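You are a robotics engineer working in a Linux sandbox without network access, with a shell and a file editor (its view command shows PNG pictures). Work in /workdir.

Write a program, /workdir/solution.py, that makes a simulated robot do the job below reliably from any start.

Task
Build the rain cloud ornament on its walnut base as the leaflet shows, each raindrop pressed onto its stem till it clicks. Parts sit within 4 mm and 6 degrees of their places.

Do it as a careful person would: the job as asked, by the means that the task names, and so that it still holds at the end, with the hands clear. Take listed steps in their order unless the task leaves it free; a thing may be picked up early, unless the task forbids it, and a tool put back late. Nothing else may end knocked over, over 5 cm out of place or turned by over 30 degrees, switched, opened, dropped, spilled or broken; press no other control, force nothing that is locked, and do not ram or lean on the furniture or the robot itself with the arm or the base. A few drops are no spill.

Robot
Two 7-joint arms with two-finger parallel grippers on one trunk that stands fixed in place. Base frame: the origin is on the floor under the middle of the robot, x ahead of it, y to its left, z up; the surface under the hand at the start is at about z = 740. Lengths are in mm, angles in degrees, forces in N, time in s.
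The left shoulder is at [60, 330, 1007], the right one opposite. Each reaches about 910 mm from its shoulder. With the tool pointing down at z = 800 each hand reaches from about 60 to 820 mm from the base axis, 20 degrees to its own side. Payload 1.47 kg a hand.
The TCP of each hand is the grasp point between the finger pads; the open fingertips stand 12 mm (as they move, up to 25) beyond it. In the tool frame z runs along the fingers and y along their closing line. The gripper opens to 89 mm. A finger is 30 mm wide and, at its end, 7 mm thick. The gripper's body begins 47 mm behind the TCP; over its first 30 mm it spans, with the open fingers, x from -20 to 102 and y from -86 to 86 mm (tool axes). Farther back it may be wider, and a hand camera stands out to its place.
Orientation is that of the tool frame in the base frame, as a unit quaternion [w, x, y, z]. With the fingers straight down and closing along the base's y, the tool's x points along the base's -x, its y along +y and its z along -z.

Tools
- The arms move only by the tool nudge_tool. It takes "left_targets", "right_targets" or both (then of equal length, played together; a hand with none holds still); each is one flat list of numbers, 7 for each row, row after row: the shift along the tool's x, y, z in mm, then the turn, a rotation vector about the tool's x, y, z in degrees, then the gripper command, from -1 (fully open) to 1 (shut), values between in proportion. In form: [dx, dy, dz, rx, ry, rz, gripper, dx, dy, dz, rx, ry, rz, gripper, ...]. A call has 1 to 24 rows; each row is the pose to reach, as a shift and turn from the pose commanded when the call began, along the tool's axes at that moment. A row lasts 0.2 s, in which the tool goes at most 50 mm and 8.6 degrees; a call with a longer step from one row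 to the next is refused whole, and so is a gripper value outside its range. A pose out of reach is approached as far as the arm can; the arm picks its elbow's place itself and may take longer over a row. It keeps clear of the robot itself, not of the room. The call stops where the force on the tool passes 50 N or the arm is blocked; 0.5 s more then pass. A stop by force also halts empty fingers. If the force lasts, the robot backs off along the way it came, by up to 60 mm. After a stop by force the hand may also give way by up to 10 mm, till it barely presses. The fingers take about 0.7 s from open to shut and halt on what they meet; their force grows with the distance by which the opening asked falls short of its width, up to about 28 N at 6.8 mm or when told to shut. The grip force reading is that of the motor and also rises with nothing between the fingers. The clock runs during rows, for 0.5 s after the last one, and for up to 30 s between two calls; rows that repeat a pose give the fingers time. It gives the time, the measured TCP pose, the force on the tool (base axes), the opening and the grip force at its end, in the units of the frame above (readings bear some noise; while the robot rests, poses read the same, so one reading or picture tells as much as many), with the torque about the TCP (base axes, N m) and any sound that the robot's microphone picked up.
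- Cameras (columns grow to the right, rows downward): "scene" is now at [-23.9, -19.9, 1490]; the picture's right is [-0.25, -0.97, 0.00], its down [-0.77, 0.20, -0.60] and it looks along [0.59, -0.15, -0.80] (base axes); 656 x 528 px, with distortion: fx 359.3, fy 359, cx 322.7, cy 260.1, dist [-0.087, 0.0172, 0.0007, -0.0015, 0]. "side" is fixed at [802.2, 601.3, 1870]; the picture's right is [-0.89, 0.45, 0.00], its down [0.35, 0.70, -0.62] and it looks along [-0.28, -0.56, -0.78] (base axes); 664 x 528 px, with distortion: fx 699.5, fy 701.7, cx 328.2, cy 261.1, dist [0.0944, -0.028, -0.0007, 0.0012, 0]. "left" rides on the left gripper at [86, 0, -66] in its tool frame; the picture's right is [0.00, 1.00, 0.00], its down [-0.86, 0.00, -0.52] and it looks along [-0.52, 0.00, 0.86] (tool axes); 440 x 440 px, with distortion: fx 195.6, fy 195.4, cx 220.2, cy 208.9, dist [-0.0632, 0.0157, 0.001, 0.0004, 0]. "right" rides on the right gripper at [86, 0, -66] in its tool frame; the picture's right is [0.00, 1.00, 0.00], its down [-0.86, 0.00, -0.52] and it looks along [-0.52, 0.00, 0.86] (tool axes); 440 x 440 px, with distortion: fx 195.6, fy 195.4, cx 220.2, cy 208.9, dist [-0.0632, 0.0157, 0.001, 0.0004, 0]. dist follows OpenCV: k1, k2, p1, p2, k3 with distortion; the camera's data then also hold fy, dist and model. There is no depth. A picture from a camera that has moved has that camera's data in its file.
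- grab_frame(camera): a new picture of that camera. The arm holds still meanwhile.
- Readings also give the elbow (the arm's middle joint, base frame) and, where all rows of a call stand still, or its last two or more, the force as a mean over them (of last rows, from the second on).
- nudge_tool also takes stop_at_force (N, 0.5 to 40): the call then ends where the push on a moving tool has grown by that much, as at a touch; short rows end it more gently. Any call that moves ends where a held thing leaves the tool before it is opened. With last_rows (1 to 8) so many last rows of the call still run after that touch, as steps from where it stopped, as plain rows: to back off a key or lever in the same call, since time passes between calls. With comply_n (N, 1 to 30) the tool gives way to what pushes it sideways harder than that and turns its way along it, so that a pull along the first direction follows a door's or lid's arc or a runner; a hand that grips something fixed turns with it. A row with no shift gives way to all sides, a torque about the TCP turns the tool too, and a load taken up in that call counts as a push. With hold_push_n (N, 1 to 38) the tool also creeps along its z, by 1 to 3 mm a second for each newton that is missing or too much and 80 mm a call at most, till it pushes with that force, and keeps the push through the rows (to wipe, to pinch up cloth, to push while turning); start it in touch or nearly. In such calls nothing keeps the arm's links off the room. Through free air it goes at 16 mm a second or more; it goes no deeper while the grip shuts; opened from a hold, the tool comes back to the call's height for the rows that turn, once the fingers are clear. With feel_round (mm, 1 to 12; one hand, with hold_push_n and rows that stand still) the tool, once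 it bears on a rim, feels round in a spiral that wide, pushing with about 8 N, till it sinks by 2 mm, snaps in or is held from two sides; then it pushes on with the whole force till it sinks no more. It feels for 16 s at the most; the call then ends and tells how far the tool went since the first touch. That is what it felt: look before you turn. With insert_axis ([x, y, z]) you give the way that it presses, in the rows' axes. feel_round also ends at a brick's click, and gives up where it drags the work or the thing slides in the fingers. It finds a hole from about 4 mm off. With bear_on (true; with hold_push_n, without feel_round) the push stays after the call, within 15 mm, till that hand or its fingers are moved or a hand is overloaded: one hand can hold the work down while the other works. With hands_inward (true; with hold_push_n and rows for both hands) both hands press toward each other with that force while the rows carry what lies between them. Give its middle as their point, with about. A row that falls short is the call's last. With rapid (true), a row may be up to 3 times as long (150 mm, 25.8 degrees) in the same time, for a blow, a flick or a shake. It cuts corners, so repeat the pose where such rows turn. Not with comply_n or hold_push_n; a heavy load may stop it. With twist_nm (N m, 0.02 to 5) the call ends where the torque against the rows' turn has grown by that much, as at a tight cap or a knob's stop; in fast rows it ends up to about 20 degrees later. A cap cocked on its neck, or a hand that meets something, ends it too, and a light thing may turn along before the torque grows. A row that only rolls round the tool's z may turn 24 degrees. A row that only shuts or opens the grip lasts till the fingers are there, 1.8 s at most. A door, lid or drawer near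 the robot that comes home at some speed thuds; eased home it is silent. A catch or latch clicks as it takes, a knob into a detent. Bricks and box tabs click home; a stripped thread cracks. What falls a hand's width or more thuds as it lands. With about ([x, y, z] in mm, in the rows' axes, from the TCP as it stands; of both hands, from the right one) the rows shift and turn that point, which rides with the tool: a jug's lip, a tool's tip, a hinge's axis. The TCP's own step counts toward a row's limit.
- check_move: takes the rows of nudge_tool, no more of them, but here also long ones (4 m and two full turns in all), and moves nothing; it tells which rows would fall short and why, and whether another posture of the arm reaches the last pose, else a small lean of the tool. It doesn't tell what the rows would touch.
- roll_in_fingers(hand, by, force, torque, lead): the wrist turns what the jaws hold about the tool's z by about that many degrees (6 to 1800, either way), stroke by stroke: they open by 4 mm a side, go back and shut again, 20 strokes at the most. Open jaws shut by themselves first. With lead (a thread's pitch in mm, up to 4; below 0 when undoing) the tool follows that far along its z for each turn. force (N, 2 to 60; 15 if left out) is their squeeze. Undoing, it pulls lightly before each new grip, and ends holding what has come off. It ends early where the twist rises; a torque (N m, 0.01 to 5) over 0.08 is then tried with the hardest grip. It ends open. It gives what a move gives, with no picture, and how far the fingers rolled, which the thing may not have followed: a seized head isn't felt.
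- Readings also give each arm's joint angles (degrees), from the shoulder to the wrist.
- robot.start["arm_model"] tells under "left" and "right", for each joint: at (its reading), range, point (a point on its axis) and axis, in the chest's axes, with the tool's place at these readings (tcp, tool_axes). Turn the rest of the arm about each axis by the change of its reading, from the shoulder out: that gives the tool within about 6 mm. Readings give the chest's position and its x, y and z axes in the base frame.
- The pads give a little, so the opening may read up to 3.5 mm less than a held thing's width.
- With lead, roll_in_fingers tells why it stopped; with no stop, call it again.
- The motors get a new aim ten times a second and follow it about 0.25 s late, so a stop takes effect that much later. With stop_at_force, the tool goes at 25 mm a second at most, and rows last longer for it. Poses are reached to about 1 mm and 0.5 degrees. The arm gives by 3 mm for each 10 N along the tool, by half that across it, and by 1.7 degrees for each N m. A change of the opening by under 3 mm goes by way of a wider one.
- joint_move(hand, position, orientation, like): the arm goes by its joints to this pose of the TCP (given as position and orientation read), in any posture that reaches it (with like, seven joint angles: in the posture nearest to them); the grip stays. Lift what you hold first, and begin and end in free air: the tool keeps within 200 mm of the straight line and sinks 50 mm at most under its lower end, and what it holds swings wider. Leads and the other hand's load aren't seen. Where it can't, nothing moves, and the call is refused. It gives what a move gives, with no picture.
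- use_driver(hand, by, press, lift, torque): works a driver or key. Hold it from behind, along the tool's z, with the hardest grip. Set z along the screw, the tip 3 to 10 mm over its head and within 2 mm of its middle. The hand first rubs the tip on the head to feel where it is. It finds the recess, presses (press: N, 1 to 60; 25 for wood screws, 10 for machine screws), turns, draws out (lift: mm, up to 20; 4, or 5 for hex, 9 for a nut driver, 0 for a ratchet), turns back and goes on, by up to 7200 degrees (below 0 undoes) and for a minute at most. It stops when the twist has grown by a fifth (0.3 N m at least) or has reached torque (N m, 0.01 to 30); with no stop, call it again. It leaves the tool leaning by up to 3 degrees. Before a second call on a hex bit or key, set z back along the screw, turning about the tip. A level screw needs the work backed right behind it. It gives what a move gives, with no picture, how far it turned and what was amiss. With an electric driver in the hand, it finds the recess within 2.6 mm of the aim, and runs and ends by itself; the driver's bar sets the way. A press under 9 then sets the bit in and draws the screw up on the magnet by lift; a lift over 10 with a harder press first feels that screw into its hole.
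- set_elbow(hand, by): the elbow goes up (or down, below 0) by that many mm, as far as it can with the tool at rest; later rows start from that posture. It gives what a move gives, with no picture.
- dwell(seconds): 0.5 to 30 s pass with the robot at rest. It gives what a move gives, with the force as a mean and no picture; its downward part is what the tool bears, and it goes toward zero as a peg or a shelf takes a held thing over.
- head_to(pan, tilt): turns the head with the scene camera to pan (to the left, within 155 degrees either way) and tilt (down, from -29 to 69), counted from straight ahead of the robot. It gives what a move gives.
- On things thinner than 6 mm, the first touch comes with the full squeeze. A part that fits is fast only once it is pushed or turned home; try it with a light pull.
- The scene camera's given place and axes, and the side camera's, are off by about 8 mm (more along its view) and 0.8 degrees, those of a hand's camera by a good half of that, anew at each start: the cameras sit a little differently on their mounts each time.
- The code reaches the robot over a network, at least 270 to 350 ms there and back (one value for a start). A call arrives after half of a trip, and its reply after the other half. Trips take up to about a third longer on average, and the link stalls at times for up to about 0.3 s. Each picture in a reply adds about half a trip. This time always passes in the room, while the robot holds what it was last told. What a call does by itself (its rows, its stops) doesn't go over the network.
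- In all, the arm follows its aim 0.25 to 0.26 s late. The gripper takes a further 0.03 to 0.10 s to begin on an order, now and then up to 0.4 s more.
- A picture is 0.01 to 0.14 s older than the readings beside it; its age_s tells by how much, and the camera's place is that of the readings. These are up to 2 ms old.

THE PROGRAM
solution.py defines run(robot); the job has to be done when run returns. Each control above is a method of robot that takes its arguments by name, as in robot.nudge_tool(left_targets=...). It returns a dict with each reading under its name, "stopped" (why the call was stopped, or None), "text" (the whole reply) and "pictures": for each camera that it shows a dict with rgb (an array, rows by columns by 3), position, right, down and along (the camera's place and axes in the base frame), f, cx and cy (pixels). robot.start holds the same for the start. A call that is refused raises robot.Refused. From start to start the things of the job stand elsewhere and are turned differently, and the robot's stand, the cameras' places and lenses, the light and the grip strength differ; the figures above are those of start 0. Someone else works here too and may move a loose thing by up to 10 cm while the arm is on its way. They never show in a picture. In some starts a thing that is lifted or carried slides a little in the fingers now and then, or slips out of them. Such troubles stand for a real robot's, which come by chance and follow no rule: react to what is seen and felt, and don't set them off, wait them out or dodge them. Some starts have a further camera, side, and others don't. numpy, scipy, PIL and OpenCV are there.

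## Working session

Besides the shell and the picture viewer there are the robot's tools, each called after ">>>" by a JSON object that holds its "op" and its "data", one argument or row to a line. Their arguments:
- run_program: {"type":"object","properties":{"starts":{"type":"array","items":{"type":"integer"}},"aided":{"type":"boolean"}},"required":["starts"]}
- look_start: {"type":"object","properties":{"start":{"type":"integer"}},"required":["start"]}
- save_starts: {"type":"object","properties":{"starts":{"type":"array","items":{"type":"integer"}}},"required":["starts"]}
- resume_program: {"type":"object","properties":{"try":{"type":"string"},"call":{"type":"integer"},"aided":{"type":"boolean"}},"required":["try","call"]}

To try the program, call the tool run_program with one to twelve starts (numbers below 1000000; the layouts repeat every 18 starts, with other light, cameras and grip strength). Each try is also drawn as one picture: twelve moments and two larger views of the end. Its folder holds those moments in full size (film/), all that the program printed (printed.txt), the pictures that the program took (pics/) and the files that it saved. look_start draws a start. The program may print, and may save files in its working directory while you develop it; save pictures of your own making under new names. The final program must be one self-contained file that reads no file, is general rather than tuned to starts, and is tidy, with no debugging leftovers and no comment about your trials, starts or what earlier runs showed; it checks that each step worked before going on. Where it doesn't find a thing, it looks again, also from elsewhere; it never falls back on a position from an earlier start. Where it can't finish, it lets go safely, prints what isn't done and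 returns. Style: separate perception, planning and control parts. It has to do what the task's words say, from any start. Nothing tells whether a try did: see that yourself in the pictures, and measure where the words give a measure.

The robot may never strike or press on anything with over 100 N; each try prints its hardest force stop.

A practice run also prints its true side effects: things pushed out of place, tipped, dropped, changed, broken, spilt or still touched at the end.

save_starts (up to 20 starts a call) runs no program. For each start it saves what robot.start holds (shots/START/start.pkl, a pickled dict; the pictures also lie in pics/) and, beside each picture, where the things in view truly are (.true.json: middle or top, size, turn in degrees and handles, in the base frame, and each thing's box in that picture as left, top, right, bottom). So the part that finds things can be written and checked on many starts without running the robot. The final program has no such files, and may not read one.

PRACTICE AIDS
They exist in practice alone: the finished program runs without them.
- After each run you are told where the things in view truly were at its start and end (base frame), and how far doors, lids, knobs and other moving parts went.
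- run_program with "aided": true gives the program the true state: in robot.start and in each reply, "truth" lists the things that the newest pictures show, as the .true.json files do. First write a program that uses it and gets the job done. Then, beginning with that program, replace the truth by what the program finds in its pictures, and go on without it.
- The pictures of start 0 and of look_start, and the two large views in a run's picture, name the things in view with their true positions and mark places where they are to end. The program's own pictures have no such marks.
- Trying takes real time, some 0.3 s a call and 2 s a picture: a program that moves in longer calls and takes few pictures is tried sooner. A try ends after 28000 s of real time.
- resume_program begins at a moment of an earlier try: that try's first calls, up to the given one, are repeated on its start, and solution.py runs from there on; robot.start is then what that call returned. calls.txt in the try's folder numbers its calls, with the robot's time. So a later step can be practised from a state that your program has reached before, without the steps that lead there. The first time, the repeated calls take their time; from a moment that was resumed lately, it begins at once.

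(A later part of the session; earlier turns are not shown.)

View /tmp/a.png

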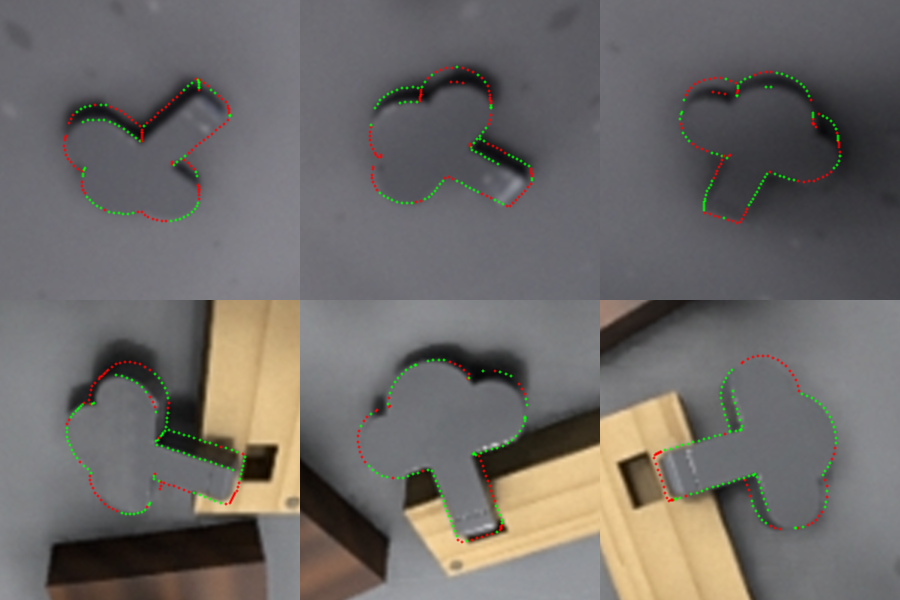

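```bash
cd /workdir; ls; cat mk.sh; cat src/p0_kit.py; cat src/p1_see.py | head -420
```

```text
an.py
ba0.py
cal.pkl
cam0.py
dev.py
drop.py
e1.py
e2.py
e3.py
e4.py
e5.py
e6.py
e7.py
ed.py
ex2.py
ex3.py
ex_head.py
fit0.py
footer.py
groups.pkl
ins.py
lib0.py
mk.sh
mock.py
mont.py
pics
runs
shots
show.sh
solution.py
src
src_011
start0
t1.py
t2.py
t20.py
t21.py
t22.py
t23.py
t24.py
t25.py
t26.py
t27.py
t28.py
t3.py
t4.py
t5.py
t6.py
t7.py
t8.py
t9.py
#!/bin/sh
# mk.sh [extra.py] : dev build; mk.sh final : clean build
cd /workdir
if [ "$1" = final ]; then cat src/p*.py > solution.py; else cat src/p*.py footer.py $1 > solution.py; fi
python -c "import ast;ast.parse(open('solution.py').read())"; wc -l solution.py
"""Builds the rain cloud ornament on its walnut base.

Parts of this file: geometry and the kit's shapes, perception, planning,
control, and the job that ties them together. Lengths are in mm, angles in
degrees, poses are 4 x 4 matrices in the robot's base frame.
"""
import collections
import functools
import itertools

import cv2
import numpy as np
from scipy import ndimage
from scipy.spatial import cKDTree
from scipy.spatial.transform import Rotation

# =============================================================================
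# Geometry
# =============================================================================

UP = np.array([0.0, 0.0, 1.0])


def unit(v):
    return v / (np.linalg.norm(v, axis=-1, keepdims=True) + 1e-12)


def wrap(angle):
    return (angle + 180.0) % 360.0 - 180.0


def heading(v):
    return np.degrees(np.arctan2(v[..., 1], v[..., 0]))


def motion(six):
    """Pose(s) from a shift and a rotation vector."""
    six = np.asarray(six, float)
    pose = np.zeros(six.shape[:-1] + (4, 4))
    pose[..., :3, :3] = Rotation.from_rotvec(six[..., 3:], degrees=True).as_matrix()
    pose[..., :3, 3] = six[..., :3]
    pose[..., 3, 3] = 1.0
    return pose


def difference(a, b):
    """Shift and rotation vector that lead from pose a to pose b, in a's axes."""
    step = np.linalg.inv(a) @ b
    turn = Rotation.from_matrix(step[..., :3, :3]).as_rotvec(degrees=True)
    return np.concatenate([step[..., :3, 3], turn], -1)


def frame(x=0.0, y=0.0, z=0.0, yaw=0.0):
    return motion([x, y, z, 0, 0, yaw])


def pitch(angle):
    return motion([0, 0, 0, 0, angle, 0])


def roll(angle):
    return motion([0, 0, 0, angle, 0, 0])


def shifted(pose, by):
    moved = np.array(pose)
    moved[..., :3, 3] += by
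    return moved


def raised(pose, by):
    return shifted(pose, by * UP)


def carry(pose, points):
    """Points given in a pose's frame (or in each of many), in the outer frame."""
    points = np.asarray(points, float)
    if points.ndim == 1:
        return pose[..., :3, :3] @ points + pose[..., :3, 3]
    return points @ np.swapaxes(pose[..., :3, :3], -1, -2) + pose[..., None, :3, 3]


def local(pose, points):
    return (points - pose[:3, 3]) @ pose[:3, :3]


def lattice(*axes):
    return np.stack(np.meshgrid(*axes, indexing="ij"), -1).reshape(-1, len(axes)).astype(float)


def box(centre, half, radius=0.0):
    """A box with rounded edges: its core's centre and half size, and the rounding."""
    return np.array(centre, float), np.array(half, float), float(radius)


# =============================================================================
# The kit. A shape's origin is the middle of its foot; z is up, x its length.
# =============================================================================

def along_polygon(corners, step):
    """Evenly spread points on a closed polygon, and its direction at each."""
    closed = np.vstack([corners, corners[:1]])
    sides = np.diff(closed, axis=0)
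    ends = np.r_[0, np.cumsum(np.linalg.norm(sides, axis=1))]
    count = max(8, int(ends[-1] / step))
    at = (np.arange(count) + 0.5) * ends[-1] / count
    side = np.searchsorted(ends, at) - 1
    direction = unit(sides[side])
    return closed[side] + direction * (at - ends[side])[:, None], direction


class Shape:
    """What all shapes derive from their corners and their inside."""

    def core(self):
        """Points well inside the shape."""
        low, high = self.corners.min(0), self.corners.max(0)
        points = lattice(*(np.linspace(a, b, int(np.clip((b - a) / 5, 3, 14)))[1:-1] for a, b in zip(low, high)))
        return points[self.contains(points)]

    def resting(self, turn):
        """The pose in which the shape, so turned, rests on a level with its middle over the origin."""
        corners = carry(turn, self.corners)
        middle = (corners.min(0) + corners.max(0)) / 2
        return shifted(turn, [-middle[0], -middle[1], -corners[:, 2].min()])


class Slab(Shape):
    """An outline (counter-clockwise, in x and y of `stance`) with a thickness."""

    round = False

    def __init__(self, outline, thickness, stance, boxes, step, openings=()):
        self.outline = np.array(outline, float)
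        self.half = thickness / 2
        self.stance = stance
        self.boxes = boxes
        self.openings = [along_polygon(rim, 2.0) for rim in openings]
        self.rim = along_polygon(self.outline, step)
        self.across = np.linspace(-0.7, 0.7, int(np.clip(thickness / step * 1.5, 1, 8))) * self.half
        self.corners = carry(stance, [[*p, w] for p in self.outline for w in (-self.half, self.half)])
        self.skin = np.vstack([self.corners, carry(stance, np.c_[self.rim[0], 0 * self.rim[0][:, 0]])])
        self.low = self.outline.min(0) - 1
        self.raster = np.zeros(np.int32(2 * (self.outline.max(0) + 2 - self.low))[::-1], np.uint8)
        cv2.fillPoly(self.raster, [np.int32(np.round(2 * (self.outline - self.low)))], 1)

    def contains(self, points):
        p = local(self.stance, points)
        cell = np.clip(np.round(2 * (p[..., :2] - self.low)).astype(int), 0, np.array(self.raster.shape[::-1]) - 1)
        return (self.raster[cell[..., 1], cell[..., 0]] > 0) & (abs(p[..., 2]) < self.half)

    def contour(self, eye):
        """Points and tangents of the edges that show from the eye."""
        seen = local(self.stance, eye)
        finest = 0.02 * np.linalg.norm(seen)
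        points, tangents = [], []
        flat, direction = self.rim
        for side in (-1, 1):
            rim = np.c_[flat, np.full(len(flat), side * self.half)]
            sight = unit(seen - rim)
            wall = sight[:, 0] * direction[:, 1] - sight[:, 1] * direction[:, 0]
            face = side * sight[:, 2]
            crease = (wall * 2 * self.half > finest) & (face * 50 > finest)
            shown = ((wall > 0) != (face > 0)) | crease
            points.append(rim[shown])
            tangents.append(np.c_[direction, np.zeros(len(flat))][shown])
        after = unit(np.roll(self.outline, -1, 0) - self.outline)
        before = np.roll(after, 1, 0)
        sight = unit(seen[:2] - self.outline)
        facing = [sight[:, 0] * d[:, 1] - sight[:, 1] * d[:, 0] for d in (before, after)]
        sharp = ((before * after).sum(1) < 0.8) & (np.minimum(*facing) > 0.3)
        for corner in self.outline[(facing[0] * facing[1] < 0) | sharp]:
            points.append(lattice([corner[0]], [corner[1]], self.across))
            tangents.append(np.tile(UP, (len(self.across), 1)))
        points = np.vstack([carry(self.stance, np.vstack(points))] + [p for p, _ in self.openings])
        tangents = np.vstack([np.vstack(tangents) @ self.stance[:3, :3].T] + [t for _, t in self.openings])
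        rays = points[:, None] + unit(eye - points)[:, None] * np.geomspace(4, 200, 24)[:, None]
        shown = ~self.contains(rays).any(1)
        return points[shown], tangents[shown]


class Lathe(Shape):
    """A convex body of revolution about z, from its profile of (radius, height)."""

    round = True

    def __init__(self, profile, boxes):
        self.profile = np.array(profile, float)
        self.boxes = boxes
        a = np.linspace(0, 2 * np.pi, 48, endpoint=False)
        self.corners = np.vstack([np.c_[r * np.cos(a), r * np.sin(a), z + 0 * a] for r, z in profile])
        self.skin = self.corners[::4]

    def contains(self, points):
        radius = np.interp(points[..., 2], self.profile[:, 1], self.profile[:, 0], 0, 0)
        return np.hypot(points[..., 0], points[..., 1]) < radius

    def contour(self, eye):
        """Points and tangents of the silhouette, evenly spread as the eye sees it."""
        sight = unit(self.corners - eye)
        ahead = unit(sight.mean(0))
        plane = np.linalg.svd(ahead[None])[2][1:]
        flat = 200 * sight @ plane.T / (sight @ ahead)[:, None]
        hull = cv2.convexHull(np.float32(flat), returnPoints=False).ravel()
        hull = np.r_[hull, hull[0]]
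        ends = np.r_[0, np.cumsum(np.linalg.norm(np.diff(flat[hull], axis=0), axis=1) + 1e-9)]
        at = (np.arange(120) + 0.5) * ends[-1] / 120
        side = np.searchsorted(ends, at) - 1
        edge = np.diff(self.corners[hull], axis=0)[side]
        share = (at - ends[side]) / np.diff(ends)[side]
        return self.corners[hull][side] + edge * share[:, None], unit(edge)


def block(length, width, height, holes=()):
    a = np.linspace(0, 2 * np.pi, 48, endpoint=False)
    rims = [np.c_[x + r * np.cos(a), y + r * np.sin(a), height + 0 * a] for x, y, r in holes]
    outline = np.array([[1, 1], [-1, 1], [-1, -1], [1, -1]]) * [length / 2, width / 2]
    solid = box([0, 0, height / 2], [length / 2, width / 2, height / 2])
    return Slab(outline, height, frame(z=height / 2), [solid], 5.0, rims)


def rod(radius, length):
    profile = [(radius - 1, 0), (radius, 1), (radius, length - 1), (radius - 1, length)]
    return Lathe(profile, [box([0, 0, length / 2], [0, 0, length / 2 - radius + 1], radius)])


def puffs(discs):
    """Upper outline of a row of overlapping discs (x, z, radius), from right to left."""
    outline = []
    for i, (x, z, r) in enumerate(discs):
        a = np.radians(np.arange(-90 if i == 0 else 0, 271 if i == len(discs) - 1 else 181, 3.0))
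        ring = np.c_[x + r * np.cos(a), z + r * np.sin(a)]
        outer = np.all([np.hypot(*(ring - [u, v]).T) > s - 1e-6 for u, v, s in discs], 0)
        outline += list(ring[outer & (ring[:, 1] > -0.1)])
    return outline


def slot_rim(x):
    return np.array([[u, side * 5.4, 54 + np.sqrt(36 ** 2 - (abs(u) - 62) ** 2)]
                     for side in (-1, 1) for u in x + side * np.linspace(-8.4, 8.4, 9)])


def sun_rays():
    a = np.radians(-54 + 18 * np.arange(17))
    r = np.where(np.arange(17) % 2, 22.0, 30.0)
    return list(np.c_[r * np.cos(a), 58 + r * np.sin(a)])


TABLE_Z, TABLE_X = 740.0, (185.0, 965.0)
BASE_HEIGHT, HOLE_DEPTH = 26.0, 18.0
RACK_HEIGHT, RACK_FLOOR = 30.0, 5.0
HOLDER_HEIGHT, HOLDER_FLOOR = 22.0, 6.0
SLOT_X, SLOT_FLOOR, SLOT_RIM = 60.0, 66.0, 90.0
BASE_HOLES = {"short stem": (-72, 0, 72), "long stem": (-36, 36), "post": (-110, 110)}
CONTENTS = {"rack": [("short stem", (x, -22, RACK_FLOOR)) for x in (-40, 0, 40)]
            + [("long stem", (x, 22, RACK_FLOOR)) for x in (-20, 20)]
            + [("post", (x, 22, RACK_FLOOR)) for x in (-60, 60)],
            "holder": [("gray cloud", (-45, 0, HOLDER_FLOOR)), ("sun", (45, 0, HOLDER_FLOOR))]}
LOOSE_PARTS = {"white cloud": 1, "raindrop": 5}
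LENGTH = {"short stem": 60.0, "long stem": 100.0, "post": 175.0, "raindrop": 35.0,
          "white cloud": 106.0, "gray cloud": 66.0, "sun": 88.0}
SEAT_DEPTH = {"short stem": HOLE_DEPTH, "long stem": HOLE_DEPTH, "post": HOLE_DEPTH, "raindrop": 9.0,
              "white cloud": 20.0, "gray cloud": SLOT_RIM - SLOT_FLOOR, "sun": SLOT_RIM - SLOT_FLOOR}

SHAPES = {
    "base": block(280, 96, BASE_HEIGHT, [(x, 0, 5.15 if kind == "post" else 4.15)
                                         for kind, xs in BASE_HOLES.items() for x in xs]),
    "rack": block(156, 80, RACK_HEIGHT),
    "holder": block(140, 44, HOLDER_HEIGHT),
    "leaflet": Slab([[210, 0], [210, 306], [-210, 306], [-210, 0]], 2, roll(60),
                    [box([0, z * 0.577 + 23, z - 13], [190, 0, 0], 27) for z in range(10, 270, 14)]
                    + [box([0, 110, 25], [210, 80, 25])], 10.0),
    "short stem": rod(4, LENGTH["short stem"]),
    "long stem": rod(4, LENGTH["long stem"]),
    "post": rod(5, LENGTH["post"]),
    "raindrop": Lathe([(7.4, 0), (10.2, 3), (11.5, 6), (12, 9.5), (11.5, 13), (10.1, 17), (6.3, 25), (0.4, 35)],
                      [box([0, 0, 10], [0, 0, 0], 12), box([0, 0, 21], [0, 0, 0], 8.5),
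                       box([0, 0, 31], [0, 0, 0], 4)]),
    "white cloud": Slab(puffs([(108, 28, 30), (62, 54, 36), (0, 62, 44), (-62, 54, 36), (-108, 28, 30)]),
                        24, roll(90),
                        [box([0, 0, 29], [128, 2, 19], 10), box([0, 0, 45], [82, 2, 35], 10),
                         box([0, 0, 53], [20, 2, 43], 10)],
                        5.0, [slot_rim(-SLOT_X), slot_rim(SLOT_X)]),
    "gray cloud": Slab([[-8, 30], [-8, 0], [8, 0], [8, 30]] + puffs([(18, 43, 13), (0, 50, 16), (-18, 43, 13)]),
                       10, roll(90),
                       [box([0, 0, 43], [26, 0, 8], 5), box([0, 0, 33], [3, 0, 28], 5)], 2.0),
    "sun": Slab([[-8, 36.7], [-8, 0], [8, 0], [8, 36.7]] + sun_rays(), 10, roll(90),
                [box([0, 0, 58], [23, 0, 18], 5), box([0, 0, 44], [3, 0, 39], 5)], 2.0),
}


class Thing:
    """Something in the room: its kind, its pose, and what it stands in, if anything."""

    def __init__(self, kind, pose, support=None):
        self.kind = kind
        self.shape = SHAPES[kind]
        self.support = support
        self.pose = pose

    @property
    def pose(self):
        return self.support.pose @ self.offset if self.support else self.offset

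    @pose.setter
    def pose(self, pose):
        self.offset = np.linalg.inv(self.support.pose) @ pose if self.support else pose

    @property
    def middle(self):
        corners = self.shape.corners
        return carry(self.pose, (corners.min(0) + corners.max(0)) / 2)

    @property
    def upright(self):
        return self.pose[2, 2] > 0.95

    @property
    def lying_rod(self):
        return self.kind in BASE_HOLES and not self.upright

    def put(self, pose, support=None):
        self.support = support
        self.pose = pose

    def distance(self, points):
        """How far points are from the thing's rough outer form; below zero inside."""
        points = local(self.pose, points)
        gaps = []
        for centre, half, radius in self.shape.boxes:
            d = abs(points - centre) - half
            outside = np.maximum(d, 0)
            gaps.append(np.sqrt(np.einsum("...i,...i", outside, outside)) + np.minimum(d.max(-1), 0) - radius)
        return np.min(gaps, 0)


# The gripper, in the tool frame.
FULL_OPENING = 89.0
CAMERA_ON_TOOL = frame(86.4, 0, -66.3) @ pitch(-31.13) @ frame(yaw=90)


def finger_tip(opening):
    """How far the fingertips stand beyond the TCP; they swing on 55 mm links."""
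    return np.sqrt(55.0 ** 2 - (opening / 2 - 9.0) ** 2) - 30.0


# =============================================================================
# Perception
< truncated lines 408-544 >
    "white cloud": lambda light, red, blue: (0.5 * (light - 0.33), 0.13 - abs(red), 0.16 - abs(blue)),
    "gray cloud": dull_gray,
    "short stem": polished_steel,
    "long stem": polished_steel,
    "raindrop": lambda light, red, blue: (blue - 0.25, -red - 0.15),
    "post": lambda light, red, blue: (red - 0.05, -blue - 0.45),
    "sun": lambda light, red, blue: (red - 0.05, -blue - 0.6, -blue - 3.3 * red),
    "plate": lambda light, red, blue: (-blue - 0.35, -blue - 1.5 * red),
    "coloured": lambda light, red, blue: (np.hypot(red, blue) - 0.17, light + 2),
}


def sample(image, pixels, method=cv2.INTER_LINEAR):
    """The image's values at any array of (column, row) places; zero outside."""
    flat = np.float32(np.clip(pixels, -9, 9999)).reshape(-1, 2)
    padded = np.zeros((-(-max(len(flat), 1) // 1024), 1024, 2), np.float32)
    padded.reshape(-1, 2)[:len(flat)] = flat
    values = cv2.remap(image, padded, None, method).reshape((-1,) + image.shape[2:])
    return values[:len(flat)].reshape(pixels.shape[:-1] + image.shape[2:])


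# ---- Fitting a shape's edges to pictures ------------------------------------

ON_TABLE = (30, 30, 0, 0, 0, 10)
FIXED = (0, 0, 0, 0, 0, 0)
WIDE_SEARCH = (14, 10, 6, 3, 2, 1.3, 1.3)
EDGE_CONTRAST = 7.0


def visible_edges(thing, pose, view, hiders=()):
    """The edge points that the view shows of a thing at a pose, with their pixels and normals."""
    points, tangents = thing.shape.contour(local(pose, view.eye))
    shown = view.shows(carry(pose, points), [t for t in hiders if t is not thing])
    points, tangents = points[shown], tangents[shown]
    pixels = view.project(carry(pose, points))
    ahead = unit(view.project(carry(pose, points + 0.1 * tangents)) - pixels)
    return points, pixels, np.c_[ahead[:, 1], -ahead[:, 0]]


def find_edges(view, pixels, normals, reach):
    """Offset along each normal to the picture's edge there, and whether there is one."""
    steps = np.arange(-reach - 1.5, reach + 1.51, 0.25)
    places = pixels[:, None] + normals[:, None] * steps[:, None]
    sideways = normals[:, None, ::-1] * [0.7, -0.7]
    profile = sum(sample(view.rgb, places + k * sideways, cv2.INTER_CUBIC) for k in (-1, 0, 1)) / 3
    contrast = np.linalg.norm(profile[:, 6:] - profile[:, :-6], axis=2)
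    steps = steps[3:-3]
    peak = np.zeros_like(contrast, bool)
    peak[:, 1:-1] = (contrast[:, 1:-1] >= contrast[:, 2:]) & (contrast[:, 1:-1] > contrast[:, :-2])
    merit = peak * np.sqrt(contrast) * np.exp(-0.5 * (steps / reach) ** 2) * (abs(steps) <= reach)
    best = merit.argmax(1)
    height = contrast[np.arange(len(best)), best]
    weight = np.clip(contrast - 0.6 * height[:, None], 0, None) * (abs(steps - steps[best][:, None]) < 1.1)
    offset = (weight * steps).sum(1) / (weight.sum(1) + 1e-9)
    return offset, (merit.max(1) > 0) & (height > EDGE_CONTRAST)


def common_shift(view, pixels, normals, reach):
    """The shift that lays a whole outline best on the picture's edges."""
    shifts = lattice(*[np.arange(-reach, reach + 1)] * 2)
    seen = sample(view.edge_field(1.2), pixels + shifts[:, None])
    score = np.einsum("spk,pk->s", seen, doubled(normals))
    return shifts[np.argmax((score + 1) * (1 - 0.15 * (shifts ** 2).sum(1) / reach ** 2))]


def doubled(normals):
    return np.float32(np.c_[normals[:, 0] ** 2 - normals[:, 1] ** 2, 2 * normals[:, 0] * normals[:, 1]])


def agreement(group, views, hiders=()):
    """The share of the things' visible edge points that lie on an edge of the pictures."""
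    hits = count = 0
    for thing, view in itertools.product(group, views):
        _, pixels, normals = visible_edges(thing, thing.pose, view, hiders)
        offset, found = find_edges(view, pixels, normals, 2.5)
        hits += np.sum(found & (abs(offset) < 0.9))
        count += len(found)
    return hits / max(count, 25)


def fit(group, views, freedom, hiders=(), reaches=(3, 2, 1.3), pivot=None, mount=None):
    """Moves a thing, and a camera's mount if given, till the edges match the views.

    The group is that thing, then others that go with it. freedom is how far it
    may plausibly be off, along and about the axes of the pivot.
    """
    pivot = frame(*group[0].middle) if pivot is None else pivot
    free = np.flatnonzero(freedom)
    spread = np.r_[np.array(freedom, float)[free], [4, 4, 6, 0.6, 0.6, 0.6] if mount else []]
    state = np.r_[np.zeros(len(free)), mount.error if mount else []]
    offsets = np.linalg.inv(pivot) @ np.array([thing.pose for thing in group])

    def poses(values):
        if mount:
            mount.error = values[-6:]
        six = np.zeros(6)
        six[free] = values[:len(free)]
        return pivot @ motion(six) @ offsets

    def misses(values, matches):
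        now = poses(values)
        return np.concatenate([((view.project(carry(now[i], points)) - pixels) * normals).sum(1)
                               for i, view, points, pixels, normals in matches])

    for span in reaches:
        matches, reach = [], min(span, 3)
        for (i, pose), view in itertools.product(enumerate(poses(state)), views):
            points, pixels, normals = visible_edges(group[i], pose, view, hiders)
            if span > reach:
                pixels = pixels + common_shift(view, pixels, normals, span)
            offset, found = find_edges(view, pixels, normals, reach)
            matches.append((i, view, points[found], (pixels + normals * offset[:, None])[found], normals[found]))
        miss = misses(state, matches)
        slope = np.array([(misses(state + 0.01 * e, matches) - miss) / 0.01 for e in np.eye(len(state))]).T
        step = np.zeros(len(state))
        for scale in np.geomspace(reach, 0.2 * reach, 8):
            weight = 1 / (1 + ((miss + slope @ step) / scale) ** 2)
            step = -np.linalg.solve((slope.T * weight) @ slope + np.diag(spread ** -2.0),
                                    (slope.T * weight) @ miss + state / spread ** 2)
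        state = state + step
        group[0].pose = poses(state)[0]


def edge_scores(thing, candidates, views, hiders=(), blur=1.0):
    """How well the thing's edges would meet the pictures' at each of some poses near its own."""
    total, count = np.zeros(len(candidates)), 0
    for view in views:
        points, _, normals = visible_edges(thing, thing.pose, view, hiders)
        thin = slice(None, None, len(points) // 100 + 1)
        points, normals = points[thin], normals[thin]
        seen = sample(view.edge_field(blur), view.project(carry(candidates, points)))
        total += np.einsum("cpk,pk->c", seen, doubled(normals))
        count += len(points)
    return total / max(count, 25)


def gleam_scores(part, candidates, views, hiders=(), blur=1.0):
    """Like edge_scores, for a lying rod: its edges are faint, but a gleam runs along it from end to end."""
    length = LENGTH[part.kind]
    aside = 10 * part.pose[:3, :3].T @ unit(np.cross(part.pose[:3, 2], UP))
    spans = [(2, length / 3), (length / 3, 2 * length / 3), (2 * length / 3, length - 2), (-10, -3),
             (length + 3, length + 10), (0, length), (0, length)]
    strips = np.array([np.outer(np.linspace(*span, 8), UP) for span in spans])
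    strips[-2:] += np.array([[aside], [-aside]])
    points = strips.reshape(-1, 3)
    total, count = 0, 0.5
    for view in views:
        shown = view.shows(carry(part.pose, points), [t for t in hiders if t is not part])
        seen = sample(cv2.GaussianBlur(view.ink(part.kind), (0, 0), blur), view.project(carry(candidates, points)))
        total = total + (shown * seen).reshape(len(candidates), len(spans), -1).sum(2)
        count = count + shown.reshape(len(spans), -1).sum(1)
    along, beyond, beside = np.split(total / count, [3, 5], axis=1)
    return (along.mean(1) + along.min(1)) / 2 - 0.7 * beyond.max(1) - 0.5 * beside.mean(1)


def snap(thing, views, freedom, hiders=()):
    """Moves a roughly placed thing, by up to its freedom, to where it fits the views best."""
    scores = gleam_scores if thing.lying_rod else edge_scores
    moves = np.vstack([np.zeros(6), np.random.default_rng(0).uniform(-1, 1, (800, 6)) * freedom])
    for blur, share in ((2.0, 1.0), (2.0, 0.4), (1.0, 0.2), (1.0, 0.1)):
        pivot = frame(*thing.middle)
        candidates = pivot @ motion(moves * share) @ np.linalg.inv(pivot) @ thing.pose
        thing.pose = candidates[scores(thing, candidates, views, hiders, blur).argmax()]
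    if not thing.lying_rod:
        fit([thing], views, freedom, hiders)


# ---- Finding things by their colour -----------------------------------------

CELL = 4.0
AREA_X, AREA_Y = np.arange(150, 1080, CELL), np.arange(-1000, 900, CELL)


def sections(kind, stance):
    """Level cuts through a thing's top: the height, the places on it, and those just beside it."""
    if kind == "leaflet":
        row, ends = np.arange(-204, 205, 3.0), np.r_[-245:-215:3.0, 215:245:3.0]
        cuts = [(z, lattice(row, [z * 0.577]), lattice(ends, [z * 0.577])) for z in (60, 130)]
        return cuts + [(0, lattice(row, [6, 10]), lattice(row, [-12, -20]))]
    corners = carry(stance, SHAPES[kind].corners)
    xs, ys = (np.arange(low - 18, high + 19, 2.0) for low, high in zip(corners.min(0)[:2], corners.max(0)))
    zs = np.arange(0.5, corners[:, 2].max(), 1.5)
    solid = SHAPES[kind].contains(local(stance, lattice(xs, ys, zs))).reshape(len(xs), len(ys), -1)
    gap, nearest = ndimage.distance_transform_edt(~solid.any(2), 2.0, return_indices=True)
    top = (solid * zs).max(2)[tuple(nearest)].ravel()
    places, gap = lattice(xs, ys), gap.ravel()
    levels = np.unique(np.round(np.quantile(top[gap == 0], [0.15, 0.5, 0.85]) / 4) * 4)
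    if kind == "raindrop":
        return [(14, places[gap == 0], places[(gap > 5) & (gap < 18)])]
    cuts = [(z, places[(gap == 0) & (abs(top - z) < 7)], places[(gap > 5) & (gap < 18) & (abs(top - z) < 7)])
            for z in levels]
    return [cut for cut in cuts if len(cut[2])]


def spot(kind, views, level, known=(), stance=np.eye(4), count=1, area=True):
    """The likeliest rough poses of a thing that rests on a level, within an area, and isn't a known one."""
    cuts = sections(kind, stance)
    inks = [(view, view.ink(kind), view.without(known)) for view in views]
    maps = []
    for z, _, _ in cuts:
        points = lattice(AREA_X, AREA_Y, [level + z])
        total, seen = np.zeros(len(points)), np.full(len(points), 0.1 * len(views))
        for view, ink, mask in inks:
            pixels = view.project(points)
            shown = sample(mask, pixels, cv2.INTER_NEAREST)
            total += shown * sample(ink, pixels)
            seen += shown
        maps.append(np.float32(total / seen).reshape(len(AREA_X), len(AREA_Y)))
    best, best_yaw = np.full(maps[0].shape, -9.0), np.zeros(maps[0].shape)
    half = int(max(np.linalg.norm(around, axis=1).max() for _, _, around in cuts) / CELL) + 2
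    yaws = (-140, -39) if kind == "leaflet" else (-180, 0) if stance[2, 2] > 0.95 else (-180, 180)
    for yaw in np.arange(*yaws, np.clip(150 / half, 4, 30)):
        score = 0
        for picture, (_, inside, around) in zip(maps, cuts):
            kernel = np.zeros((2 * half + 1, 2 * half + 1), np.float32)
            for places, sign in ((inside, 1), (around, -1)):
                cells = np.round(places @ frame(yaw=yaw)[:2, :2].T / CELL).astype(int) + half
                np.add.at(kernel, tuple(cells.T), sign / len(places) / len(cuts))
            score = score + cv2.filter2D(picture, -1, kernel, borderType=cv2.BORDER_CONSTANT)
        best_yaw[score > best] = yaw
        best = np.maximum(best, score)
    found, best = [], np.where(area, best, -9.0)
    while len(found) < count and best.max() > (0.42 if kind == "raindrop" else 0.12):
        i, j = np.unravel_index(best.argmax(), best.shape)
        found.append(Thing(kind, frame(AREA_X[i], AREA_Y[j], level, best_yaw[i, j]) @ stance))
        cv2.circle(best, (int(j), int(i)), half if kind == "leaflet" else max(5, half // 3), -9.0, -1)
    return found


def colouring(thing, views, hiders=(), points=None, kind=None):
    """How much of the thing's own colour the views show where it should be (0 to 1)."""
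    points = carry(thing.pose, thing.shape.core if points is None else points)
    others = [t for t in hiders if t is not thing]
    seen = [sample(view.ink(kind or thing.kind), view.project(points[view.shows(points, others)])) for view in views]
    return np.concatenate(seen).sum() / (sum(map(len, seen)) + 0.1 * len(points))


def plate_side(base, views, hiders=()):
    """On which long face the brass plate is: -1 or 1 along the base's y, or 0 if that doesn't show."""
    others = [t for t in hiders if t is not base]
    votes = []
    for side, view in itertools.product((-1, 1), views):
        plate = lattice(np.linspace(-32, 32, 17), [side * 48.0], [10, 13, 16])
        facing = side * unit(local(base.pose, view.eye) - plate.mean(0))[1]
        if facing > 0.33 and view.shows(carry(base.pose, plate), others).mean() > 0.7:
            brass, walnut = (colouring(base, [view], others, plate, kind) for kind in ("plate", "base"))
            votes.append(side * (int(brass > 0.5) - int(walnut > 0.6 and brass < 0.15)))
    return np.sign(sum(votes)) if abs(sum(votes)) == np.abs(votes).sum() else 0


class Clutter:
    """Coloured things that are not of this kit: the ground they cover, and their bulk as carved out of many views."""

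    CUBE, HEIGHT = 8.0, 210.0

    def __init__(self, views, things, table):
        xs, ys = np.arange(220, 960, self.CUBE), np.arange(-900, 800, self.CUBE)
        ground = lattice(xs, ys, [table + 5])
        looks = [(view, view.without(things), view.ink("coloured")) for view in views]
        seen = sum(sample(mask, view.project(ground), cv2.INTER_NEAREST) for view, mask, _ in looks)
        coloured = sum(sample(mask * ink, view.project(ground)) for view, mask, ink in looks)
        covered = (seen >= 2) & (coloured > 0.78 * seen) & (np.min([t.distance(ground) for t in things], 0) > 15)
        ground = ground[ndimage.binary_opening(covered.reshape(len(xs), len(ys)), np.ones((2, 2))).ravel()]
        cubes = (ground[:, None] + np.outer(np.arange(0, self.HEIGHT, self.CUBE), UP)).reshape(-1, 3)
        for view, mask, ink in looks:
            empty = mask & (cv2.dilate(ink, np.ones((7, 7))) < 0.3)
            cubes = cubes[sample(empty, view.project(cubes), cv2.INTER_NEAREST) == 0]
        self.ground = cKDTree(np.vstack([ground[:, :2], [0, 0]]))
        self.bulk = cKDTree(np.vstack([ground, cubes, [0, 0, 0]]))
        self.top = table + self.HEIGHT

    def distance(self, points):
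        return np.minimum(self.bulk.query(points, distance_upper_bound=120)[0], 120) - self.CUBE

    def headroom(self, points):
        """Like distance, but as if all were tall: thin tops hardly show."""
        beside = np.minimum(self.ground.query(points[..., :2], distance_upper_bound=120)[0], 120) - self.CUBE
        return np.maximum(beside, points[..., 2] - self.top)
```

```bash
cd /workdir; sed -n 1,140p src/p1_see.py; echo ......; sed -n '421,$p' src/p1_see.py
```

```text
# =============================================================================
# Perception
# =============================================================================

class Mount:
    """How a camera really sits, as a motion away from its stated pose."""

    def __init__(self):
        self.error = np.zeros(6)


class View:
    """A picture with its camera."""

    def __init__(self, picture, mount, opening=None):
        self.rgb = np.float32(picture["rgb"])
        self.mount = mount
        axes = np.array([picture["right"], picture["down"], picture["along"]], float).T
        self.stated = frame(*picture["position"])
        self.stated[:3, :3] = Rotation.from_matrix(axes).as_matrix()
        self.focal = np.array([picture["f"], picture.get("fy", picture["f"])], float)
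        self.centre = np.array([picture["cx"], picture["cy"]], float)
        self.dist = np.r_[np.ravel(picture.get("dist", [])), np.zeros(5)][:5]
        self.clear = np.zeros(self.rgb.shape[:2], np.uint8)
        self.clear[3:-3, 3:-3] = 1
        if opening is not None:
            self._mask_gripper(opening)
        self._inks, self._fields = {}, {}

    @property
    def pose(self):
        return self.stated @ motion(self.mount.error)

    @property
    def eye(self):
        return self.pose[:3, 3]

    @property
    def tool(self):
        return self.stated @ np.linalg.inv(CAMERA_ON_TOOL)

    def project(self, points):
        p = local(self.pose, points)
        depth = np.maximum(p[..., 2], 0.3 * np.hypot(p[..., 0], p[..., 1]) + 1e-6)
        x, y = p[..., 0] / depth, p[..., 1] / depth
        k1, k2, p1, p2, k3 = self.dist
        r = x * x + y * y
        gain = 1 + r * (k1 + r * (k2 + r * k3))
        bent = [x * gain + 2 * p1 * x * y + p2 * (r + 2 * x * x), y * gain + p1 * (r + 2 * y * y) + 2 * p2 * x * y]
        return np.stack(bent, -1) * self.focal + self.centre

    def shows(self, points, hiders=()):
        """Which points are in the picture, and not behind the gripper or a hider."""
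        shown = sample(self.clear, self.project(points), cv2.INTER_NEAREST) > 0
        eye = self.eye
        for thing in hiders:
            start = local(thing.pose, points)
            ray = local(thing.pose, eye) - start + 1e-9
            for centre, half, radius in thing.shape.boxes:
                a = (centre - half - radius - start) / ray
                b = (centre + half + radius - start) / ray
                enter, leave = np.minimum(a, b).max(-1), np.maximum(a, b).min(-1)
                shown &= ~((enter < leave) & (leave > 0.002) & (enter < 1))
        return shown

    def _mask_gripper(self, opening):
        tip, gap = finger_tip(opening), opening / 2
        solids = [lattice([-28, 28], np.linspace(-55, 55, 9), [-45, -75])]
        for side in (-1, 1):
            solids.append(lattice([-17, 17], side * (gap + np.array([-0.8, 14])), [tip + 1, tip - 45]))
            solids.append(np.vstack([lattice([-17, 17], side * (gap + np.array([1, 22])), [tip - 36, -47]),
                                     lattice([-10, 10], [side * (gap + 58)], [tip - 62, -75])]))
        for solid in solids:
            self._blank(self.clear, carry(self.tool, solid))

    def _blank(self, mask, points):
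        pixels = np.clip(self.project(points), -2000, 2000)
        cv2.fillConvexPoly(mask, cv2.convexHull(np.int32(np.round(pixels))), 0)

    def without(self, things):
        """Mask of the pixels that show neither the gripper nor one of the things."""
        mask = np.ones_like(self.clear)
        for thing in things:
            points = carry(thing.pose, thing.shape.skin)
            ahead = unit(local(self.pose, points))[:, 2] > 0.35
            if ahead.sum() > 2:
                self._blank(mask, points[ahead])
        return cv2.erode(mask, np.ones((7, 7))) & self.clear

    def colours(self):
        """Log ratios to the table's own colour: brightness, red to green, blue to green."""
        logs = np.log(cv2.GaussianBlur(self.rgb, (0, 0), 0.7) + 4)
        channels = np.dstack([logs[..., 1], logs[..., 0] - logs[..., 1], logs[..., 2] - logs[..., 1]])
        table = lattice(np.arange(220, 900, 12), np.arange(-800, 400, 12), [TABLE_Z])
        table = table[self.shows(table)]
        seen = sample(channels, self.project(table)) if len(table) > 50 else channels[self.clear > 0]
        plain = seen[np.hypot(seen[:, 1], seen[:, 2] - 0.05) < 0.25]
        return channels - np.median(plain if len(plain) > 20 else seen, 0)

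    def ink(self, kind):
        """For each pixel, how much it has that kind of thing's colour (0 to 1)."""
        if kind not in self._inks:
            margins = COLOUR_RULES[kind](*np.moveaxis(self.colours, -1, 0))
            self._inks[kind] = np.float32(np.clip(0.5 + np.min(margins, 0) / 0.1, 0, 1))
        return self._inks[kind]

    def edge_field(self, blur):
        """Per pixel, the edge's doubled direction, as a vector that is longer for a clearer edge."""
        if blur not in self._fields:
            dy, dx = np.gradient(cv2.GaussianBlur(self.rgb, (0, 0), blur), axis=(0, 1))
            field = np.dstack([(dx * dx - dy * dy).sum(2), 2 * (dx * dy).sum(2)])
            size = np.sqrt(np.linalg.norm(field, axis=2, keepdims=True) + 1e-6)
            self._fields[blur] = np.float32(field / size / (size + 8 / blur) * self.clear[..., None])
        return self._fields[blur]


def pale_wood(light, red, blue):
    return light + 0.6, red - 0.08, -blue - 0.22, -blue - 1.35 * red, 0.6 + blue


def dull_gray(light, red, blue):
    """Without colour of its own, but brighter or darker than what lies around it."""
    around = cv2.medianBlur(np.uint8(np.clip(128 + 80 * light, 0, 255)), 61) / 80 - 1.6
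    contrast = cv2.morphologyEx(np.float32(abs(light - around)), cv2.MORPH_CLOSE, np.ones((3, 3)))
    return contrast - 0.13, 0.17 - abs(red), 0.22 - abs(blue)


def polished_steel(light, red, blue):
    """A narrow gleam without colour of its own."""
    gleam = cv2.morphologyEx(np.float32(light), cv2.MORPH_TOPHAT, cv2.getStructuringElement(cv2.MORPH_ELLIPSE, (9, 9)))
    return cv2.dilate(gleam, np.ones((3, 3))) - 0.15, 0.2 - abs(red), 0.25 - abs(blue)


COLOUR_RULES = {
    "base": lambda light, red, blue: (0.25 - light, red - 0.12, -blue - 0.02, blue + 1.3 * red),
    "rack": pale_wood,
    "holder": pale_wood,
......

# ---- The picture of the whole table -----------------------------------------

LEAST_COLOUR = {"white cloud": 0.15, "gray cloud": 0.25}
# Known things that need not be blanked out while looking for a kind, as it can't be taken for them.
UNLIKE = {"raindrop": ("base", "rack", "holder", "white cloud", "short stem", "long stem", "post"),
          "post": ("base",), "sun": ("base", "rack", "holder"), "white cloud": ("base", "rack", "holder"),
          "gray cloud": ("base",), "short stem": ("base",), "long stem": ("base",)}


def stances(kind):
    """The ways in which a loose part comes to rest."""
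    turns = {"raindrop": [frame(), pitch(106)], "white cloud": [frame(), roll(90)]}
    return [SHAPES[kind].resting(turn) for turn in turns.get(kind, [pitch(90) if SHAPES[kind].round else roll(90)])]


class Room:
    """What is known of the things on the table."""

    def __init__(self):
        self.table = TABLE_Z
        self.things = []
        self.clutter = None
        self.strays = []

    def of(self, *kinds):
        return [thing for thing in self.things if thing.kind in kinds]

    def lose(self, part, near):
        """Notes that a part has to be looked for, beginning near a point."""
        self.things = [thing for thing in self.things if thing is not part]
        self.strays.append((part.kind, near))

    def floors(self):
        """A map of how far above the table a part would rest; below zero where none is looked for."""
        ground = lattice(AREA_X, AREA_Y, [self.table + 10])
        heights = np.where((ground[:, 0] > TABLE_X[0] + 20) & (ground[:, 0] < TABLE_X[1] - 20), 0.0, -1.0)
        for thing in self.of("base", "leaflet", *CONTENTS):
            heights[thing.distance(ground) < 0] = -1 if thing.kind == "leaflet" else thing.shape.corners[:, 2].max()
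        if self.clutter:
            heights[self.clutter.distance(ground) < 15] = -1
        return heights.reshape(len(AREA_X), len(AREA_Y))

    def belief(self, thing, views, trust=0.2):
        """How well the views bear out the thing's pose (0 to 1); trust is what edges count without the colour."""
        if thing.lying_rod:
            return gleam_scores(thing, thing.pose[None], views, self.things)[0]
        edges = agreement([thing], views, self.things)
        return edges * min(1.0, trust + colouring(thing, views, self.things) / LEAST_COLOUR.get(thing.kind, 0.5))

    def settle(self, thing, views, leaning=False):
        """Fits a roughly placed thing to the nearest views that show it; gives the belief in it."""
        near = sorted((v for v in views if v.shows(carry(thing.pose, thing.shape.core), self.things).mean() > 0.3),
                      key=lambda view: np.linalg.norm(view.eye - thing.middle))[:5]
        if not near:
            return 0.0
        size = np.ptp(thing.shape.corners, axis=0).max()
        span, turn = 8 if size < 90 or thing.shape.round else 18, 25 if size < 90 else 8
        snap(thing, near, (span, span, 14 * leaning, 22 * leaning, 22 * leaning, turn), self.things)
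        return self.belief(thing, near) * min(1.0, 0.6 + 0.2 * len(near))

    def candidates(self, kind, views, stance=np.eye(4), height=0.0, count=3):
        """Things of a kind that the views may show on the table, or at a height on a block, each with its belief."""
        known = [t for t in self.things if t.kind not in UNLIKE.get(kind, ())]
        floors = self.floors()
        found = spot(kind, views, self.table + height, known, stance, count, floors > 0 if height else floors == 0)
        for thing in found:
            cell = np.round((thing.middle[:2] - [AREA_X[0], AREA_Y[0]]) / CELL).astype(int)
            thing.pose = raised(thing.pose, floors[tuple(cell)] - height)
        return [(self.settle(thing, views), thing) for thing in found]

    def likeliest(self, candidates, least, count):
        """The candidates with the most belief that don't clash with each other or with known things."""
        kept = []
        for belief, thing in sorted(candidates, key=lambda pair: -pair[0]):
            if belief > least and all(t.distance(thing.middle) > 1 for t in self.things + kept):
                kept.append(thing)
        return kept[:count]

    def discover(self, kind, views, count):
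        """Adds up to so many standing parts of a kind that the views surely show."""
        self.things += self.likeliest(self.candidates(kind, views, count=count + 2), 0.6, count)

    def guesses(self, kind, views, count=2):
        """The likeliest new parts of a kind that the views show, however they may have come to rest."""
        rests = itertools.product(stances(kind), (0, BASE_HEIGHT))
        return self.likeliest([pair for rest in rests for pair in self.candidates(kind, views, *rest, 4)], 0.33, count)

    def confirm(self, guess, views):
        """Adds a guessed part if close views bear it out, resting or leaning on something; tells whether they do."""
        parts = [guess] + [part for part in self.guesses(guess.kind, views) if guess.distance(part.middle) < 50]
        found = [(self.settle(part, views), part) for part in parts]
        if len(views) > 1:
            twins = [Thing(part.kind, shifted(part.pose, (self.table + 20 - part.middle[2]) * UP)) for part in parts]
            found += [(self.settle(twin, views, leaning=True) - 0.1, twin) for twin in twins]
        found = self.likeliest(found, 0.55, 1)
        self.things += found
        return bool(found)

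    def discover_leaflets(self, overview, views):
        """Adds the leaflets whose whole outline the overview shows."""
        for leaflet in spot("leaflet", [overview] + views, self.table, count=4):
            fit([leaflet], [overview], (30, 30, 5, 0.5, 0.5, 10), (), WIDE_SEARCH)
            if agreement([leaflet], [overview]) > 0.55:
                leaflet.pose = frame(*leaflet.pose[:2, 3], self.table, heading(leaflet.pose[:3, 0]))
                self.things.append(leaflet)

    def discover_fixture(self, kind, views):
        """Adds the rack or the holder, known by the coloured parts in it; tells whether it showed."""
        options = []
        for (belief, fixture), yaw in itertools.product(self.candidates(kind, views, count=4), (0, 180)):
            parts = [Thing(name, fixture.pose @ frame(yaw=yaw) @ frame(*place), fixture)
                     for name, place in CONTENTS[kind]]
            filled = np.mean([colouring(part, views, [fixture]) for part in parts if part.kind in ("post", "sun")])
            options.append((belief * filled, [fixture] + parts))
        belief, things = max(options, key=lambda pair: pair[0], default=(0, []))
        if belief > 0.4:
            self.things += things
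        return belief > 0.4

    def track(self, thing, views):
        """Refines the pose of a thing that has hardly moved; tells whether the views show it there."""
        before = thing.pose
        freedom = (3, 3, 0, 0, 0, 0 if thing.shape.round and thing.upright else 2)
        best, pose = 0.45, before
        for reaches in ((1.5, 1.3), (3, 2, 1.3), (10, 6, 3, 2, 1.3)):
            thing.pose = before
            fit([thing], views, freedom, self.things, reaches)
            belief = self.belief(thing, views, trust=0.7)
            if belief > best + 0.05:
                best, pose = belief, thing.pose
        thing.pose = pose
        return best > 0.5

    def verdict(self, part, view):
        """1 if the view shows the part in its place, -1 if it shows that place empty, else 0."""
        twin, others = Thing(part.kind, part.pose), [thing for thing in self.things if thing is not part]
        if view.shows(carry(part.pose, part.shape.core), others).mean() < 0.4:
            return 0
        fit([twin], [view], (1.5, 1.5, 1, 0, 0, 0 if part.shape.round else 1), others)
        share = agreement([twin], [view], others)
        return int(share > 0.6) - int(share < 0.45)

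    def relocate(self, base, views):
        """Finds the base again, with all that is on it, after it was shifted."""
        elsewhere = Room()
        elsewhere.table = self.table
        elsewhere.things = self.of("leaflet", "rack", "holder")
        for belief, found in elsewhere.candidates("base", views, count=1):
            if belief > 0.55:
                base.pose = found.pose @ frame(yaw=0 if found.pose[:3, 0] @ base.pose[:3, 0] > 0 else 180)
                return True
        return False
```

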